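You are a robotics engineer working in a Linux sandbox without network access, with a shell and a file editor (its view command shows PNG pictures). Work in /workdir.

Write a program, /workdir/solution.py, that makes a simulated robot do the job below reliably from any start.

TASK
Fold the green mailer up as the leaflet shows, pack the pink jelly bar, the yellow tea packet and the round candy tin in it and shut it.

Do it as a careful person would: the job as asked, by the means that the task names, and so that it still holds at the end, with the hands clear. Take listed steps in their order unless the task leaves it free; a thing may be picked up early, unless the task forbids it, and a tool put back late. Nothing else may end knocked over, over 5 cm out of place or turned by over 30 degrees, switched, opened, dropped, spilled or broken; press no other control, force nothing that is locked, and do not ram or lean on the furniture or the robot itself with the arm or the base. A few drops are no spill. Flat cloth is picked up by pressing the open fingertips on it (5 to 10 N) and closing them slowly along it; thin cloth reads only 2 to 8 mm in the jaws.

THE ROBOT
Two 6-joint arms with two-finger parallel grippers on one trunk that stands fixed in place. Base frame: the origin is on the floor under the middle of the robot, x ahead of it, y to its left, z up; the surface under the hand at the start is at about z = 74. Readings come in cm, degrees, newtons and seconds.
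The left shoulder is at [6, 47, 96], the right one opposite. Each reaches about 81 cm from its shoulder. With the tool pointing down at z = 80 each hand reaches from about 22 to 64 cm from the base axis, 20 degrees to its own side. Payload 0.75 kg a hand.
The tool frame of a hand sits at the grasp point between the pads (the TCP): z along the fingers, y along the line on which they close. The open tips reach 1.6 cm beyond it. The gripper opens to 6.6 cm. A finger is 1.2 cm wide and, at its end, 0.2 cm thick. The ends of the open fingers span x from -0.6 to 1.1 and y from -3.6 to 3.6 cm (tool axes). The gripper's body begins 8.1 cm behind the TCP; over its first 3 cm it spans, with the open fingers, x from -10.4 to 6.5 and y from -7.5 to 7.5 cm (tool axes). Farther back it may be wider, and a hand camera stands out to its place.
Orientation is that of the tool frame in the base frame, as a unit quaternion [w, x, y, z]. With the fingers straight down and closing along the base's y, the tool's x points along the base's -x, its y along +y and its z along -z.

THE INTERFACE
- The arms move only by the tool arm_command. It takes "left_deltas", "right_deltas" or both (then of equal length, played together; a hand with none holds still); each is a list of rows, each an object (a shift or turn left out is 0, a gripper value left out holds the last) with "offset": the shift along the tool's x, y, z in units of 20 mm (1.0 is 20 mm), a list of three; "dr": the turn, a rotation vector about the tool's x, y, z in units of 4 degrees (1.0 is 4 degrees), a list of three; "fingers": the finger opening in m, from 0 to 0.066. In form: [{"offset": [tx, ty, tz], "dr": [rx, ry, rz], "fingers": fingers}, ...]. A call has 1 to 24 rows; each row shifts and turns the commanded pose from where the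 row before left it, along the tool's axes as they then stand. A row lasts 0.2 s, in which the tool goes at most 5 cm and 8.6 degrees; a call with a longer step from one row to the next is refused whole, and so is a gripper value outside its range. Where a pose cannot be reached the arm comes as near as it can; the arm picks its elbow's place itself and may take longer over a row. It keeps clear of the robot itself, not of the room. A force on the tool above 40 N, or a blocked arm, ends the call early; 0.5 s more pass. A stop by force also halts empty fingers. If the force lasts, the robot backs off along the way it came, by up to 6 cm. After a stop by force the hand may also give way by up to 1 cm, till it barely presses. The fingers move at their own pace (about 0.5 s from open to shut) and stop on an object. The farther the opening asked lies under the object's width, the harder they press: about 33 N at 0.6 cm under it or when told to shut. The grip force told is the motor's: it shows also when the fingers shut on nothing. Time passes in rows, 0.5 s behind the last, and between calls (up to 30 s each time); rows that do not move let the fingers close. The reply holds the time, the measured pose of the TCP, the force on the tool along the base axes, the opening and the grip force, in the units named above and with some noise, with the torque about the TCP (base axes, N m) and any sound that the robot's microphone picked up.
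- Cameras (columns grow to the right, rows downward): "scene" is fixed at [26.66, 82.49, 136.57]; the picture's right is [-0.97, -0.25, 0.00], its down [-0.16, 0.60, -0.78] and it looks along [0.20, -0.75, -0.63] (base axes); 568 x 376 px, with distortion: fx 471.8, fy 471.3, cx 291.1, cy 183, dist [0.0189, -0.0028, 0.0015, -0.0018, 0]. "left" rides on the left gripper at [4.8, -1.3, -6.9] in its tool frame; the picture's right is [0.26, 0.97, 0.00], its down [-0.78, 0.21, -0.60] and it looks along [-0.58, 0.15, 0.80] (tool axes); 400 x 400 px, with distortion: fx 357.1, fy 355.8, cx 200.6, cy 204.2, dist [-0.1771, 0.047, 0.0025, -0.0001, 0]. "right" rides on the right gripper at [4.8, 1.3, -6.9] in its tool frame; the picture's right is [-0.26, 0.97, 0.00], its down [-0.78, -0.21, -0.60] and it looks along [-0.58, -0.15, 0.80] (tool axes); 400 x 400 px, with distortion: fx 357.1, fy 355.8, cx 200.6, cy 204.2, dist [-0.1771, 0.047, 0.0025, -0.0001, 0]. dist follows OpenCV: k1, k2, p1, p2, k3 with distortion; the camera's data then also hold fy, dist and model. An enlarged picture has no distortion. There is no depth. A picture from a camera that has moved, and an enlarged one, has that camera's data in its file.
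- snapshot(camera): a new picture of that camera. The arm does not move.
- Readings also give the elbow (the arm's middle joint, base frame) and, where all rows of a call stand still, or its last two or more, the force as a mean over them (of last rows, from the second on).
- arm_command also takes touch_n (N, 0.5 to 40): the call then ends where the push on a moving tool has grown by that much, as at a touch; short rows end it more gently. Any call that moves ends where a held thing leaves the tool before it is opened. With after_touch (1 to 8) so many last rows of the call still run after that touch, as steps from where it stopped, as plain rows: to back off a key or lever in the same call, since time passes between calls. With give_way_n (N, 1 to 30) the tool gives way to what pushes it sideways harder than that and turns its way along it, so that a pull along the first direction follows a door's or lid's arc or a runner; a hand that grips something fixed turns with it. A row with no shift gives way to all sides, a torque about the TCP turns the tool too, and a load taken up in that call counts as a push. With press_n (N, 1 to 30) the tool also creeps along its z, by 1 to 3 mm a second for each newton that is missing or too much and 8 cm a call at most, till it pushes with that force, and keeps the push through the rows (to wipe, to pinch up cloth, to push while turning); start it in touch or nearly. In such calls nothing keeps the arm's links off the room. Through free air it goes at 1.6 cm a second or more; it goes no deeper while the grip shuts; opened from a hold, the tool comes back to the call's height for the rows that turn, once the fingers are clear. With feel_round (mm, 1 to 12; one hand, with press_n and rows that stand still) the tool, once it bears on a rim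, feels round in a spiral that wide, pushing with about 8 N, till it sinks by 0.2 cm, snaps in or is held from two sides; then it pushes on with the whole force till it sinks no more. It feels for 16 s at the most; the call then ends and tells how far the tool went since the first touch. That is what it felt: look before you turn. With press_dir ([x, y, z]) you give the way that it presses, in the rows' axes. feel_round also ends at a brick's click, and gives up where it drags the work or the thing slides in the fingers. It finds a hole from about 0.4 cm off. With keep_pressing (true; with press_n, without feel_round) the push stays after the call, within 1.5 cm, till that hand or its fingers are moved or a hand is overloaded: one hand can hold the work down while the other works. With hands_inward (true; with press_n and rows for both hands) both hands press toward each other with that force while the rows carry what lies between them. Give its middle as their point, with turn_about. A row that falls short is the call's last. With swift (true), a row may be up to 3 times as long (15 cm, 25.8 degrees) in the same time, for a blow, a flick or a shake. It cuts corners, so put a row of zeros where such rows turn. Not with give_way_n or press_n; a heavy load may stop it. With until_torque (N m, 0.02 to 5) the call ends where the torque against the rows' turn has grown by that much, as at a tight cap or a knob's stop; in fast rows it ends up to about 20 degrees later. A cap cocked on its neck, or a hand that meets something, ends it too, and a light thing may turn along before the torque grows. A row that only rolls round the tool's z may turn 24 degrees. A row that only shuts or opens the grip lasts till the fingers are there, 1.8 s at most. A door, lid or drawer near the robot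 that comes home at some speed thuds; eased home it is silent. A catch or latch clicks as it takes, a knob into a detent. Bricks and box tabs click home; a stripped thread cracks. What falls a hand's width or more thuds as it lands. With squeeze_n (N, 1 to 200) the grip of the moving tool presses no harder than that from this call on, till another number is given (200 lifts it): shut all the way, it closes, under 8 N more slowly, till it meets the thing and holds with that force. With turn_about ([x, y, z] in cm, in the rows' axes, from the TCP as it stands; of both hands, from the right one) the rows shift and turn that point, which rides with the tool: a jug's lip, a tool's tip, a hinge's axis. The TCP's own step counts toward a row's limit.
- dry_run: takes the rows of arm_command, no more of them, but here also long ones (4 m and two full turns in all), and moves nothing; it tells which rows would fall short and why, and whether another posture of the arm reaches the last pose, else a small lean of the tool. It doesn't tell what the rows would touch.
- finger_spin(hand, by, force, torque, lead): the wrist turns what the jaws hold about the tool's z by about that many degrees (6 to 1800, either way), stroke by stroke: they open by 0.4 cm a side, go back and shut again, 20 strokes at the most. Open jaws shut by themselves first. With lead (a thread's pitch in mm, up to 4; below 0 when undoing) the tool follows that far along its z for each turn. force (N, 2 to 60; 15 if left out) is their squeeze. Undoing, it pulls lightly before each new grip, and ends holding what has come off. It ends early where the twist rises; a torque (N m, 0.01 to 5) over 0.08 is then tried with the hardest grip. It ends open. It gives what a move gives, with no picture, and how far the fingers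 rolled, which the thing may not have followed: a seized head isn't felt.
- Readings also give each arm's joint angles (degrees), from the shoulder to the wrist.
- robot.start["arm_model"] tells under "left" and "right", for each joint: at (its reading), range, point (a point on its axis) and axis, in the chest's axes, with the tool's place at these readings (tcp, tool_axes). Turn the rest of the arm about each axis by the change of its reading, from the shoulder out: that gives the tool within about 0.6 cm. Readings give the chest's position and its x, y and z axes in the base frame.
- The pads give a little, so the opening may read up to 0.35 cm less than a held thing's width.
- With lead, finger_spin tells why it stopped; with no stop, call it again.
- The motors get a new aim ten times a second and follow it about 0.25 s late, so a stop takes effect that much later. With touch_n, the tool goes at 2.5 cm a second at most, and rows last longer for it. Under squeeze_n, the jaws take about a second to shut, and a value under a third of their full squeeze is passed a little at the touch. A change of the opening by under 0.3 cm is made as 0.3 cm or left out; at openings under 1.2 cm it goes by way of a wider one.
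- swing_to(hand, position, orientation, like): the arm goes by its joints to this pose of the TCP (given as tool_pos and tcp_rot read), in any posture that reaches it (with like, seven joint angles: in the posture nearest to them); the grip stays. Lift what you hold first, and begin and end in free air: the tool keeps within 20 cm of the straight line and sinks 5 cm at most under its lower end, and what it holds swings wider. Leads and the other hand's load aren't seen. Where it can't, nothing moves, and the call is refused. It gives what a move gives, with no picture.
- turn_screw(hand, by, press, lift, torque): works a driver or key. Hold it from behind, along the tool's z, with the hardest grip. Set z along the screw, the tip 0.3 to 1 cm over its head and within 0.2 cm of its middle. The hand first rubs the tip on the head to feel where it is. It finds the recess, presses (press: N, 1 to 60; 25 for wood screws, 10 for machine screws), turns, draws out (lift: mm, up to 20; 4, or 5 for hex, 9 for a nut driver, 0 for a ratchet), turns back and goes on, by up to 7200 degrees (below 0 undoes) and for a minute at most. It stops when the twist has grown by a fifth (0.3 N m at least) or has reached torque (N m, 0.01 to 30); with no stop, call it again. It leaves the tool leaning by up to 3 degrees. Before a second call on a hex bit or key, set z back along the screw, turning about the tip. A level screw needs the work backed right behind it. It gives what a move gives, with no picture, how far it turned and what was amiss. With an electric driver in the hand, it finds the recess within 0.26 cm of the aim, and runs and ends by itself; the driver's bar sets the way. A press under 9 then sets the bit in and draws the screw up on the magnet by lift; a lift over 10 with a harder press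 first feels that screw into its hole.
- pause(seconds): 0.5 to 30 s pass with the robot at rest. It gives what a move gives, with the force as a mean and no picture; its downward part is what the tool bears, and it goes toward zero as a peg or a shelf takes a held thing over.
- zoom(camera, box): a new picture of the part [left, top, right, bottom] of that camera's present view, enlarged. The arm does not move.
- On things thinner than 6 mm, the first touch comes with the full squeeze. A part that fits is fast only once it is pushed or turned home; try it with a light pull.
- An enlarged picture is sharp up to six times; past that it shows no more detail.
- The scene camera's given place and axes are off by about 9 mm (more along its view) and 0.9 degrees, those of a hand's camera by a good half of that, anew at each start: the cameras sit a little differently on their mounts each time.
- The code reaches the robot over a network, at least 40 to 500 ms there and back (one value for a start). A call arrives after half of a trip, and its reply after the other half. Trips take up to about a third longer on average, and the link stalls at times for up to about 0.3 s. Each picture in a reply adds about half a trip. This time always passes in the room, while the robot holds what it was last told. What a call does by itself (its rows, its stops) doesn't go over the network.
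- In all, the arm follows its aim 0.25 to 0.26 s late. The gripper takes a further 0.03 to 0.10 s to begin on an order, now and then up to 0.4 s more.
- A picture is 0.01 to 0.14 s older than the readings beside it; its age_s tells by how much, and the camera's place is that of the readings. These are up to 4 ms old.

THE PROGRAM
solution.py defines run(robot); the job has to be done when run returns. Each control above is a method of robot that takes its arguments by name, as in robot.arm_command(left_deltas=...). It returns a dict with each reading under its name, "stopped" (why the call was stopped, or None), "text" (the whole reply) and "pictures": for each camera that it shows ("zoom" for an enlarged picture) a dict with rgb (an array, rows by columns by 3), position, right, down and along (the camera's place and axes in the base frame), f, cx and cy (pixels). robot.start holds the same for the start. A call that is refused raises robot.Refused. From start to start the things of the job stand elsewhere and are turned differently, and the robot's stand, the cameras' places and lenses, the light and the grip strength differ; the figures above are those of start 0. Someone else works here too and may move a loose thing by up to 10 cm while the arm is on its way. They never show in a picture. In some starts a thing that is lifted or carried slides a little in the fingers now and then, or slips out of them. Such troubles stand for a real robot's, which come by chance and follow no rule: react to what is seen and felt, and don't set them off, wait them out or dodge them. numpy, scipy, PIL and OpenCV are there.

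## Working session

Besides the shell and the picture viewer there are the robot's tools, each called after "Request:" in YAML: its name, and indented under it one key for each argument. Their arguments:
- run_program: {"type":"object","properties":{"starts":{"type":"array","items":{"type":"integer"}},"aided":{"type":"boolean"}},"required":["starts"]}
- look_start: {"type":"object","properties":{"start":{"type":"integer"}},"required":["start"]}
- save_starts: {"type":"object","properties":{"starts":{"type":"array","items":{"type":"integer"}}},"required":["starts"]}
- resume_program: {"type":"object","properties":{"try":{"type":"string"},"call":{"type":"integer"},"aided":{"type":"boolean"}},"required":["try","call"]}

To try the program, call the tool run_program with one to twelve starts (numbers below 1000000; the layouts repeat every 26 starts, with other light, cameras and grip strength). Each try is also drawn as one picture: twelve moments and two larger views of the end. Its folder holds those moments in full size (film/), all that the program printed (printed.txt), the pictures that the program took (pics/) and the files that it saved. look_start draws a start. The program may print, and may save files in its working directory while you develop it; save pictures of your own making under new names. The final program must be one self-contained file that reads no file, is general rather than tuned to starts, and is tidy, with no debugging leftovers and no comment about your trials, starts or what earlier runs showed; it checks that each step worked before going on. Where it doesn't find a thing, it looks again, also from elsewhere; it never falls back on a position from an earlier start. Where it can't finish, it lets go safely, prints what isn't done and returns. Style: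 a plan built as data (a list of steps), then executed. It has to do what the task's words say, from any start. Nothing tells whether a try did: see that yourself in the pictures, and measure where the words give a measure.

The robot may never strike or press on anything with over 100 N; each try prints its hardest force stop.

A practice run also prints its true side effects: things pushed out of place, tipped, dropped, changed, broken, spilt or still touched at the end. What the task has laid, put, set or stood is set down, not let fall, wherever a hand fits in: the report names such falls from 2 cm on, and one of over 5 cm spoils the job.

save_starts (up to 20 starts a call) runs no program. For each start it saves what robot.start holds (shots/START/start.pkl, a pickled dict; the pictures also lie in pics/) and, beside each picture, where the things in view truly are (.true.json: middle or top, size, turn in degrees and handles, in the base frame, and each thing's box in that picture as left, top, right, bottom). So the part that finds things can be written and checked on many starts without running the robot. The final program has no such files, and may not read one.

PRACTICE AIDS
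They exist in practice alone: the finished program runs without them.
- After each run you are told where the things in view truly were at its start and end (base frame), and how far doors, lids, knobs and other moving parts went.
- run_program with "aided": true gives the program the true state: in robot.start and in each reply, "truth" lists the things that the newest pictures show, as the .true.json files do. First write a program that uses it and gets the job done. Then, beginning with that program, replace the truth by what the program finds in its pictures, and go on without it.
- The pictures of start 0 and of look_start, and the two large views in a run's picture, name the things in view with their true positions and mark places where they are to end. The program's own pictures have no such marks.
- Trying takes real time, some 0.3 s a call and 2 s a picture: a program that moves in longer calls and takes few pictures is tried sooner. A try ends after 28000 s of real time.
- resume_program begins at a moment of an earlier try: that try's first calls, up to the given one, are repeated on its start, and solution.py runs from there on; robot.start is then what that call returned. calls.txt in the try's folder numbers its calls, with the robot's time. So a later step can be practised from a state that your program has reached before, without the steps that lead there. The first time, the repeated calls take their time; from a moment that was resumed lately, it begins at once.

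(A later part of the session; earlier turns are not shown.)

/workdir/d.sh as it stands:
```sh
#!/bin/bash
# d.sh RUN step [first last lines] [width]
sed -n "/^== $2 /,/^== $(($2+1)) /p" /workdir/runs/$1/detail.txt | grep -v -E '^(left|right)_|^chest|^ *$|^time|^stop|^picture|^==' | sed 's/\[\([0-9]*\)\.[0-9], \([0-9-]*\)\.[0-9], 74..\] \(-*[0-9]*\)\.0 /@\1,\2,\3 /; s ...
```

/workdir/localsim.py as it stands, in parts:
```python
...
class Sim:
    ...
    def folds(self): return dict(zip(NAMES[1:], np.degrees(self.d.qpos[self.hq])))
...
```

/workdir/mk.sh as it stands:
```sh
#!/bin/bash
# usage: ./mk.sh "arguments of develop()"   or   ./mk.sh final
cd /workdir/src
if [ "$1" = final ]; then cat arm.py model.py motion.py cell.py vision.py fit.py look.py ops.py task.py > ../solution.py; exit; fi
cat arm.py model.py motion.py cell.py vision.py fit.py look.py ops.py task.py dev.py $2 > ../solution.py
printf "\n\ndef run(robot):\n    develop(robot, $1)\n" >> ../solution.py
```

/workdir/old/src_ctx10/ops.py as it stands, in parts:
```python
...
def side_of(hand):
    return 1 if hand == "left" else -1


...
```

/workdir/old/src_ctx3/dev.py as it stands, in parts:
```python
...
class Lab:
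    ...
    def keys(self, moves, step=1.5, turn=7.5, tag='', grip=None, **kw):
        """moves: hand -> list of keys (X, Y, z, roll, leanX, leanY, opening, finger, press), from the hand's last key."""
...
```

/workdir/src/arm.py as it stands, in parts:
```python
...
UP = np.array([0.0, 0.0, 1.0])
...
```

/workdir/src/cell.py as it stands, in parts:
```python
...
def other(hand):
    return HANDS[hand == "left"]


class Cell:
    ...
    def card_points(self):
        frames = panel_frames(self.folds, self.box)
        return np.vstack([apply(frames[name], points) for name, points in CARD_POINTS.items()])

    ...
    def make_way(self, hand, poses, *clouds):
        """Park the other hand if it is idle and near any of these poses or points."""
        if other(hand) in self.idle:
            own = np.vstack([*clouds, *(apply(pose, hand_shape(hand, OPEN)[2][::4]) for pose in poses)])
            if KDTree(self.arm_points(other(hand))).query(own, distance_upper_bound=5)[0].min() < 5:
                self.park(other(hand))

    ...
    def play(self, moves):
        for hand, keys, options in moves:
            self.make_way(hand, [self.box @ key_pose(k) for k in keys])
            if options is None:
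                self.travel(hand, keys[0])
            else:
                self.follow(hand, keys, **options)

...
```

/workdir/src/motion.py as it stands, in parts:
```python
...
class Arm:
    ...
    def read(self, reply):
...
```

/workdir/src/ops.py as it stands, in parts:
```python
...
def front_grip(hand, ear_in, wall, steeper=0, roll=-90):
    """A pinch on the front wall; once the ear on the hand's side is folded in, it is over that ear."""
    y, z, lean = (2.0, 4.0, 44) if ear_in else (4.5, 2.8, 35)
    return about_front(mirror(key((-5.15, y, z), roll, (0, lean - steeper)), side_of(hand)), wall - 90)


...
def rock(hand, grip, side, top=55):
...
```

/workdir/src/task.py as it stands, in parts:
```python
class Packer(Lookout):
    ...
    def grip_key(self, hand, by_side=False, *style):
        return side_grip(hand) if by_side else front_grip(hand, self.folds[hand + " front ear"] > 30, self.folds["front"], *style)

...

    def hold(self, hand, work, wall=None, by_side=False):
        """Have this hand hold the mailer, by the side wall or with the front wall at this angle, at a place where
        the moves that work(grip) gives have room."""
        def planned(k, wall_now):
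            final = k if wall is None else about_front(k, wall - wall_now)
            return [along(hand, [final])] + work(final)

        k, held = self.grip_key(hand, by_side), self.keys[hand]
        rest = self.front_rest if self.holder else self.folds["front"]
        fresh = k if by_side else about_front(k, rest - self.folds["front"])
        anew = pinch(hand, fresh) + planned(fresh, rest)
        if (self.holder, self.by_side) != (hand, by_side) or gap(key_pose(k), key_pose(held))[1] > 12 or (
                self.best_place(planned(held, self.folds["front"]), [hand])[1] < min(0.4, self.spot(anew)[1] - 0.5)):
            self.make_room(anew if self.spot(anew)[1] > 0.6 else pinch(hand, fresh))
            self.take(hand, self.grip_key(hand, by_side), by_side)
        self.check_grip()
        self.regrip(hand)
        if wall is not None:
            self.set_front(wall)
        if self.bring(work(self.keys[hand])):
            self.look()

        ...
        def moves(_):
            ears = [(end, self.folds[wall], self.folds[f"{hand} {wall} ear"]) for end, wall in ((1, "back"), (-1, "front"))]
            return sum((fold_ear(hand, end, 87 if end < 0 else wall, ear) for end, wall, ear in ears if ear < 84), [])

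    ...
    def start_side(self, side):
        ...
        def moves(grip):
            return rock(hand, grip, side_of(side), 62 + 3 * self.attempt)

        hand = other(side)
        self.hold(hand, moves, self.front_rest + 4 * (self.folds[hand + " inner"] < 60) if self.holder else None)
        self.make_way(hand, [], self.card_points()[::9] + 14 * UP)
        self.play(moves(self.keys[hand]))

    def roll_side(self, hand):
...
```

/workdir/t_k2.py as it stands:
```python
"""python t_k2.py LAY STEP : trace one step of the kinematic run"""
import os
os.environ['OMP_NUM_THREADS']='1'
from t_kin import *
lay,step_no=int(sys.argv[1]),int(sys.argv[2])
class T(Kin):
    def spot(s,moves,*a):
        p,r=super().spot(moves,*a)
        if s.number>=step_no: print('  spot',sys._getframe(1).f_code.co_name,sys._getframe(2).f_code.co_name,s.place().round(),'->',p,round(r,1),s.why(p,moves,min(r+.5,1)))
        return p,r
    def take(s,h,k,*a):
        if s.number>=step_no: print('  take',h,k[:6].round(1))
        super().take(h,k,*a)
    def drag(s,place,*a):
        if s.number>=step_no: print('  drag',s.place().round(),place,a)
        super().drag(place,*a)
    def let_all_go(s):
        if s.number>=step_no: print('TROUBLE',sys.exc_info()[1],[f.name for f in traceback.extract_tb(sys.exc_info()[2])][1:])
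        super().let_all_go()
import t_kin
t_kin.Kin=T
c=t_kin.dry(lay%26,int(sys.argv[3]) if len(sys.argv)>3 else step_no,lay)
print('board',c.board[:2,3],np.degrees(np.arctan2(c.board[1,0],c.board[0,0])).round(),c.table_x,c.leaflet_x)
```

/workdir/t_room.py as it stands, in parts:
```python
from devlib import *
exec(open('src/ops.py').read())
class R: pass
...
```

```bash
cd /workdir && grep -A6 "^def front_grip" old/src_062/ops.py; grep -A3 "def grip_key" old/src_062/task.py; for s in 0 3 6; do ./d.sh 062_start$s 7 1 30 170 | grep -v LOOK; ./d.sh 062_start$s 10 1 30 170| grep -v LOOK; done | cut -c1-150; ls runs | grep 062
```

```text
def front_grip(hand, y, wall, lean=35, roll=-90):
    return about_front(mirror(key((-5.15, y, 2.8), roll, (0, lean)), side_of(hand)), wall - 90)


def side_grip(hand):
    return mirror(key((-0.8, 8.0, 4.0), 180, (-38, 0)), side_of(hand))

    def grip_key(self, hand, by_side=False, *style):
        y = 1.5 if self.folds[hand + " front ear"] > 30 else 4.5
        return side_grip(hand) if by_side else front_grip(hand, y, self.folds["front"], *style)

282 go l [-5.72 1.36 2.64] w0.17/33 [6 -7 -6] @36,15,-89 bw=83 fw=76 lbe=91 lfe=90 llw=10 lwt=1 rbe=92 rfe=90 
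spot [37. 15. -4.] -0.6 l.pitch0.7,l.roll-0.1
drag [36.32 14.89 0.72] -> [37. 15. -4.]
283 dragged l [-5.84 1.49 2.59] w0.17/33 [-9 5 6] @36,15,-94 bw=83 fw=76 lbe=91 lfe=90 llw=10 lwt=1 rbe=92 rfe=90 
286 park right
287 go l [-5.82 -5.83 9.87] w0.17/33 [-7 15 5] [36.6, 11.0, 81.3] -94.0 t60 bw=83 fw=75 lbe=91 lfe=90 lwt=1 rbe=91 rfe=89 row=60 rwt=1 
288 go l [-5.74 1.32 2.68] w0.17/34 [0 -3 7] @36,15,-95 t1 bw=83 fw=75 lbe=91 lfe=90 llw=10 low=1 lwt=1 rbe=91 rfe=89 row=26 
289 go l [-5.82 1.46 2.5] w0.17/33 [-1 -1 1] @36,15,-95 bw=83 fw=75 lbe=91 lfe=90 llw=10 lwt=1 rbe=91 rfe=89 row=26 
spot [48. 3. 40.] 0.0 r.reach0.0,r.j20.2,c.board0.4
drag [34.2 13.69 -13.32] -> [48. 3. 40.]
324 dragged l [-5.36 1.72 2.6] w0.17/33 [3 8 2] @48,3,-50 bw=88 fw=89 lbe=90 lfe=90 lwt=1 rbe=89 rfe=89 riw=99 row=90 rwt=80 
325 go l [-5.46 4.87 7.16] w3.39/0 [-1 -14 -7] @48,3,-49 bw=88 fw=89 lbe=90 lfe=90 llw=10 lwt=1 l=-15 rfe=89 riw=99 rwt=80 
331 to l [-5.17 3.1 8.03] w3.78/0 [1 13 -2] @48,3,-49 bw=88 fw=89 lbe=90 lfe=90 llw=10 l=-15 rfe=89 riw=99 row=90 rwt=80 
332 go l [-5.12 1.52 2.65] w0.17/34 [0 1 0] @48,3,-49 bw=89 fw=89 lbe=90 lfe=90 l=-14 rbe=89 rfe=89 riw=99 row=90 rwt=80 
drag [48.28 3.47 40.32] -> [40. 4.5 46.]
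335 dragged l [-5.52 1.47 2.62] w0.17/34 [-1 -7 3] @40,4,-44 bw=89 fw=90 lbe=90 lfe=90 l=-14 rbe=89 rfe=89 riw=99 row=90 rwt=80 
336 go l [-5.59 2.81 8.08] w3.39/0 [-4 -17 -5] @40,4,-44 bw=89 fw=90 lbe=90 lfe=90 llw=10 l=-14 rfe=89 riw=99 row=90 rwt=80 
342 to r [-5.22 -4.69 7.14] w3.81/0 [5 -1 0] @40,4,-44 bw=89 fw=90 lfe=90 l=-14 rbe=89 rfe=89 riw=99 row=90 rwt=80 
343 go r [-5.26 -1.44 2.62] w0.17/33 [3 -1 2] @40,4,-44 bw=89 fw=90 lbe=90 lfe=90 l=-14 rbe=89 rfe=89 riw=99 row=90 rwt=80 
346 go r [-5.79 -1.34 2.55] w0.17/33 [2 0 -4] [39.8, 4.4, 75.8] -44.0 t18 bw=89 fw=90 lbe=90 lfe=90 l=-14 rbe=89 rfe=89 riw=99 row=90 rwt=80 
347 go r [-5.61 5.9 9.9] w0.17/33 [-17 -10 1] [35.7, 8.7, 82.3] -45.0 t62 bw=89 fw=89 lbe=90 lfe=89 low=61 l=-14 rbe=89 rfe=89 riw=99 row=90 rwt=80 
348 go r [-5.73 -1.4 2.51] w0.17/33 [-14 1 4] [39.8, 4.5, 75.7] -43.0 t18 bw=89 fw=89 lbe=90 lfe=89 low=27 l=-14 rbe=89 rfe=89 riw=99 row=90 rwt=80 
349 go r [-5.66 -1.44 2.54] w0.20/20 [-3 1 0] [39.8, 4.6, 75.7] -43.0 t17 bw=89 fw=88 lbe=90 lfe=89 low=25 l=-12 rbe=89 rfe=89 riw=99 row=90 rwt=80 
290 go l [-5.81 1.46 2.59] w0.19/33 [9 -2 -3] @44,10,-100 bw=81 fw=74 lbe=91 lfe=89 llw=12 lwt=1 rbe=84 rfe=87 
291 go l [-5.86 -5.77 9.75] w0.19/33 [-11 16 3] [43.8, 6.8, 81.3] -99.0 t59 bw=81 fw=73 lbe=91 lfe=89 lwt=1 rbe=84 rfe=86 row=59 
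292 go l [-5.84 1.36 2.7] w0.19/33 [0 -2 8] @44,10,-101 t1 bw=81 fw=73 lbe=91 lfe=89 llw=12 low=1 lwt=1 rbe=84 rfe=86 row=26 
293 go l [-5.85 1.48 2.52] w0.19/33 [0 -1 2] @44,10,-100 bw=81 fw=73 lbe=91 lfe=89 llw=12 lwt=1 rbe=84 rfe=86 row=25 
drag [37.41 13.53 -9.32] -> [46. -3. 30.]
328 dragged l [-5.37 1.77 2.48] w0.19/34 [1 0 2] @46,-3,-60 bw=88 fw=88 lbe=91 lfe=89 lwt=1 rbe=89 rfe=89 riw=98 row=90 rwt=81 
329 go l [-5.16 4.89 6.74] w3.38/0 [1 -16 -8] @46,-3,-60 bw=88 fw=88 lbe=91 lfe=89 llw=12 l=-14 rfe=89 rwt=81 
335 to r [-5.03 -4.69 7.5] w3.80/0 [-14 -1 1] @46,-3,-60 bw=88 fw=88 lbe=91 lfe=89 l=-14 rbe=89 rfe=89 riw=98 rlw=1 row=90 rwt=81 
336 go r [-4.95 -1.49 2.71] w0.19/33 [-7 0 -1] @46,-2,-60 bw=88 fw=89 lbe=91 lfe=89 l=-14 rbe=89 rfe=89 riw=98 rlw=1 row=90 rwt=81 
339 go r [-5.79 -1.34 2.6] w0.19/33 [2 1 -3] [46.0, -3.0, 75.9] -60.0 t19 bw=88 fw=89 lbe=91 lfe=89 l=-14 rbe=89 rfe=89 riw=98 rlw=1 row=90 rwt=81 
340 go r [-5.69 5.97 9.96] w0.19/32 [-14 -12 3] [43.2, 2.0, 82.2] -61.0 t62 bw=89 fw=89 lbe=91 lfe=89 low=61 rbe=89 rfe=89 riw=98 row=90 rwt=81 
341 go r [-5.8 -1.41 2.65] w0.19/33 [0 2 5] [45.9, -3.0, 76.0] -59.0 t19 bw=89 fw=89 lbe=91 lfe=88 low=27 l=-14 rbe=89 rfe=89 riw=98 row=90 rwt=81 
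342 go r [-5.87 -1.4 2.57] w0.21/19 [-7 0 2] [45.8, -2.9, 75.9] -59.0 t18 bw=89 fw=88 lbe=91 lfe=88 low=25 l=-11 rbe=89 rfe=89 riw=98 row=90 rwt=81 
062_start0
062_start1
062_start10
062_start21
062_start3
062_start4
062_start6
062_start9
```

```bash
cd /workdir && python - <<'E'
import re
p='src/ops.py'; s=open(p).read()
s=s.replace("y, z, lean = (2.0, 4.0, 44) if ear_in","y, z, lean = (2.0, 4.0 - min(steeper / 20, 1), 44) if ear_in")
open(p,'w').write(s)
p='src/task.py'; s=open(p).read()
s=s.replace("def hold(self, hand, work, wall=None, by_side=False):","def hold(self, hand, work, wall=None, by_side=False, steeper=0):")
s=s.replace("k, held = self.grip_key(hand, by_side), self.keys[hand]","k, held = self.grip_key(hand, by_side, steeper), self.keys[hand]")
s=s.replace("self.take(hand, self.grip_key(hand, by_side), by_side)","self.take(hand, self.grip_key(hand, by_side, steeper), by_side)")
s=s.replace('''            return rock(hand, grip, side_of(side), 62 + 3 * self.attempt)

        hand = other(side)
        self.hold(hand, moves, self.front_rest + 4 * (self.folds[hand + " inner"] < 60) if self.holder else None)
        self.make_way(hand, [], self.card_points()[::9] + 14 * UP)
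        self.play(moves(self.keys[hand]))
''','''            return rock("left", grip, side_of(side), 62 + 3 * min(self.attempt, 3))

        wall = self.front_rest + 4 if self.holder and not self.fixed else None
        self.hold("left", moves, wall, steeper=44 * (side == "left"))
        self.make_way("left", [], self.card_points()[::9] + 14 * UP)
        self.play(moves(self.keys["left"]))
''')
open(p,'w').write(s)
E
export OMP_NUM_THREADS=1; (python t_k2.py 13 9 11; python t_k2.py 0 9 11 )> /tmp/a.txt & python t_k2.py 25 14 14 > /tmp/b.txt; wait; cat /tmp/a.txt /tmp/b.txt
```

```text
  spot best_place hold [ 33.  10. -14.] -> [ 33.   10.5 -30. ] 2.2 
  spot hold work [ 33.  10. -14.] -> [ 33.   10.5 -30. ] 2.2 
  spot best_place bring [ 33.  10. -14.] -> [ 33.   10.5 -30. ] 2.2 
  drag [ 33.  10. -14.] [ 33.   10.5 -30. ] (['left'],)
  spot hold start_side [ 33.  10. -30.] -> [ 33.   10.5 -30. ] 2.9 
  spot make_room hold [ 33.  10. -30.] -> [ 33.   10.5 -30. ] 2.9 
  spot best_place bring [ 33.  10. -30.] -> [ 33.   10.5 -30. ] 2.9 
  take left [ -5.2   2.    3.  -90.    0.    0. ]
  spot best_place bring [ 33.  10. -29.] -> [ 32.84  10.43 -29.26] 2.9 
  spot roll_side dry [ 33.  10. -29.] -> [ 39.  15. -10.] 2.4 
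  spot hold roll_side [ 33.  10. -29.] -> [ 40.  12. -10.] 2.2 
  spot make_room hold [ 33.  10. -29.] -> [ 40.  12. -10.] 2.2 
  spot best_place bring [ 33.  10. -29.] -> [ 40.  12. -10.] 2.2 
  drag [ 33.  10. -29.] [ 40.  12. -10.] (['left'],)
  take right [ -5.2  -2.    4.   90.    0.  -44. ]
  spot best_place bring [ 40.  12. -11.] -> [ 40.18  11.95 -10.87] 2.2 
13 sim595 cpu17 gap1.3@8 s2 d7 t8 
board [ 36.9 -11.6] -63.0 17.43697245128057 59
  spot best_place hold [33. 12.  0.] -> [ 33.  15. -10.] 2.4 
  spot hold work [33. 12.  0.] -> [ 33.  15. -10.] 2.4 
  spot best_place bring [33. 12.  0.] -> [ 33.  15. -10.] 2.4 
  drag [33. 12.  0.] [ 33.  15. -10.] (['left'],)
  spot hold start_side [ 33.  15. -10.] -> [ 33.  15. -10.] 2.1 
  spot make_room hold [ 33.  15. -10.] -> [ 33.  15. -10.] 2.1 
  spot best_place bring [ 33.  15. -10.] -> [ 33.  15. -10.] 2.1 
  take left [ -5.2   2.    3.  -90.    0.    0. ]
  spot best_place bring [ 33.  15. -10.] -> [ 32.8   14.96 -10.11] 2.1 
  spot roll_side dry [ 33.  15. -10.] -> [ 39.  15. -10.] 2.4 
  spot hold roll_side [ 33.  15. -10.] -> [ 39.  15. -10.] 2.4 
  spot make_room hold [ 33.  15. -10.] -> [ 39.  15. -10.] 2.4 
  spot best_place bring [ 33.  15. -10.] -> [ 39.  15. -10.] 2.4 
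  drag [ 33.  15. -10.] [ 39.  15. -10.] (['left'],)
  take right [ -5.2  -2.    4.   90.    0.  -44. ]
  spot best_place bring [ 39.  15. -10.] -> [39.11 15.04 -9.75] 2.4 
0 sim579 cpu16 gap1.4@11 s2 d6 t7 
board [ 44.7 -14.3] -87.0 26.25 71.0
  spot make_room pack [42.  4. 44.] -> [42.   4.5 44. ] 2.2 
25 sim685 cpu17 gap1.3@8 s2 d7 t6 
board [ 51.5 -11.6] -74.0 30.888989414551475 68.33301503320817
```

```bash
cd /workdir && cp -r src old/src_067 && ./mk.sh "" && python -c "import ast;ast.parse(open('solution.py').read())"
```

```text
(no output)
```

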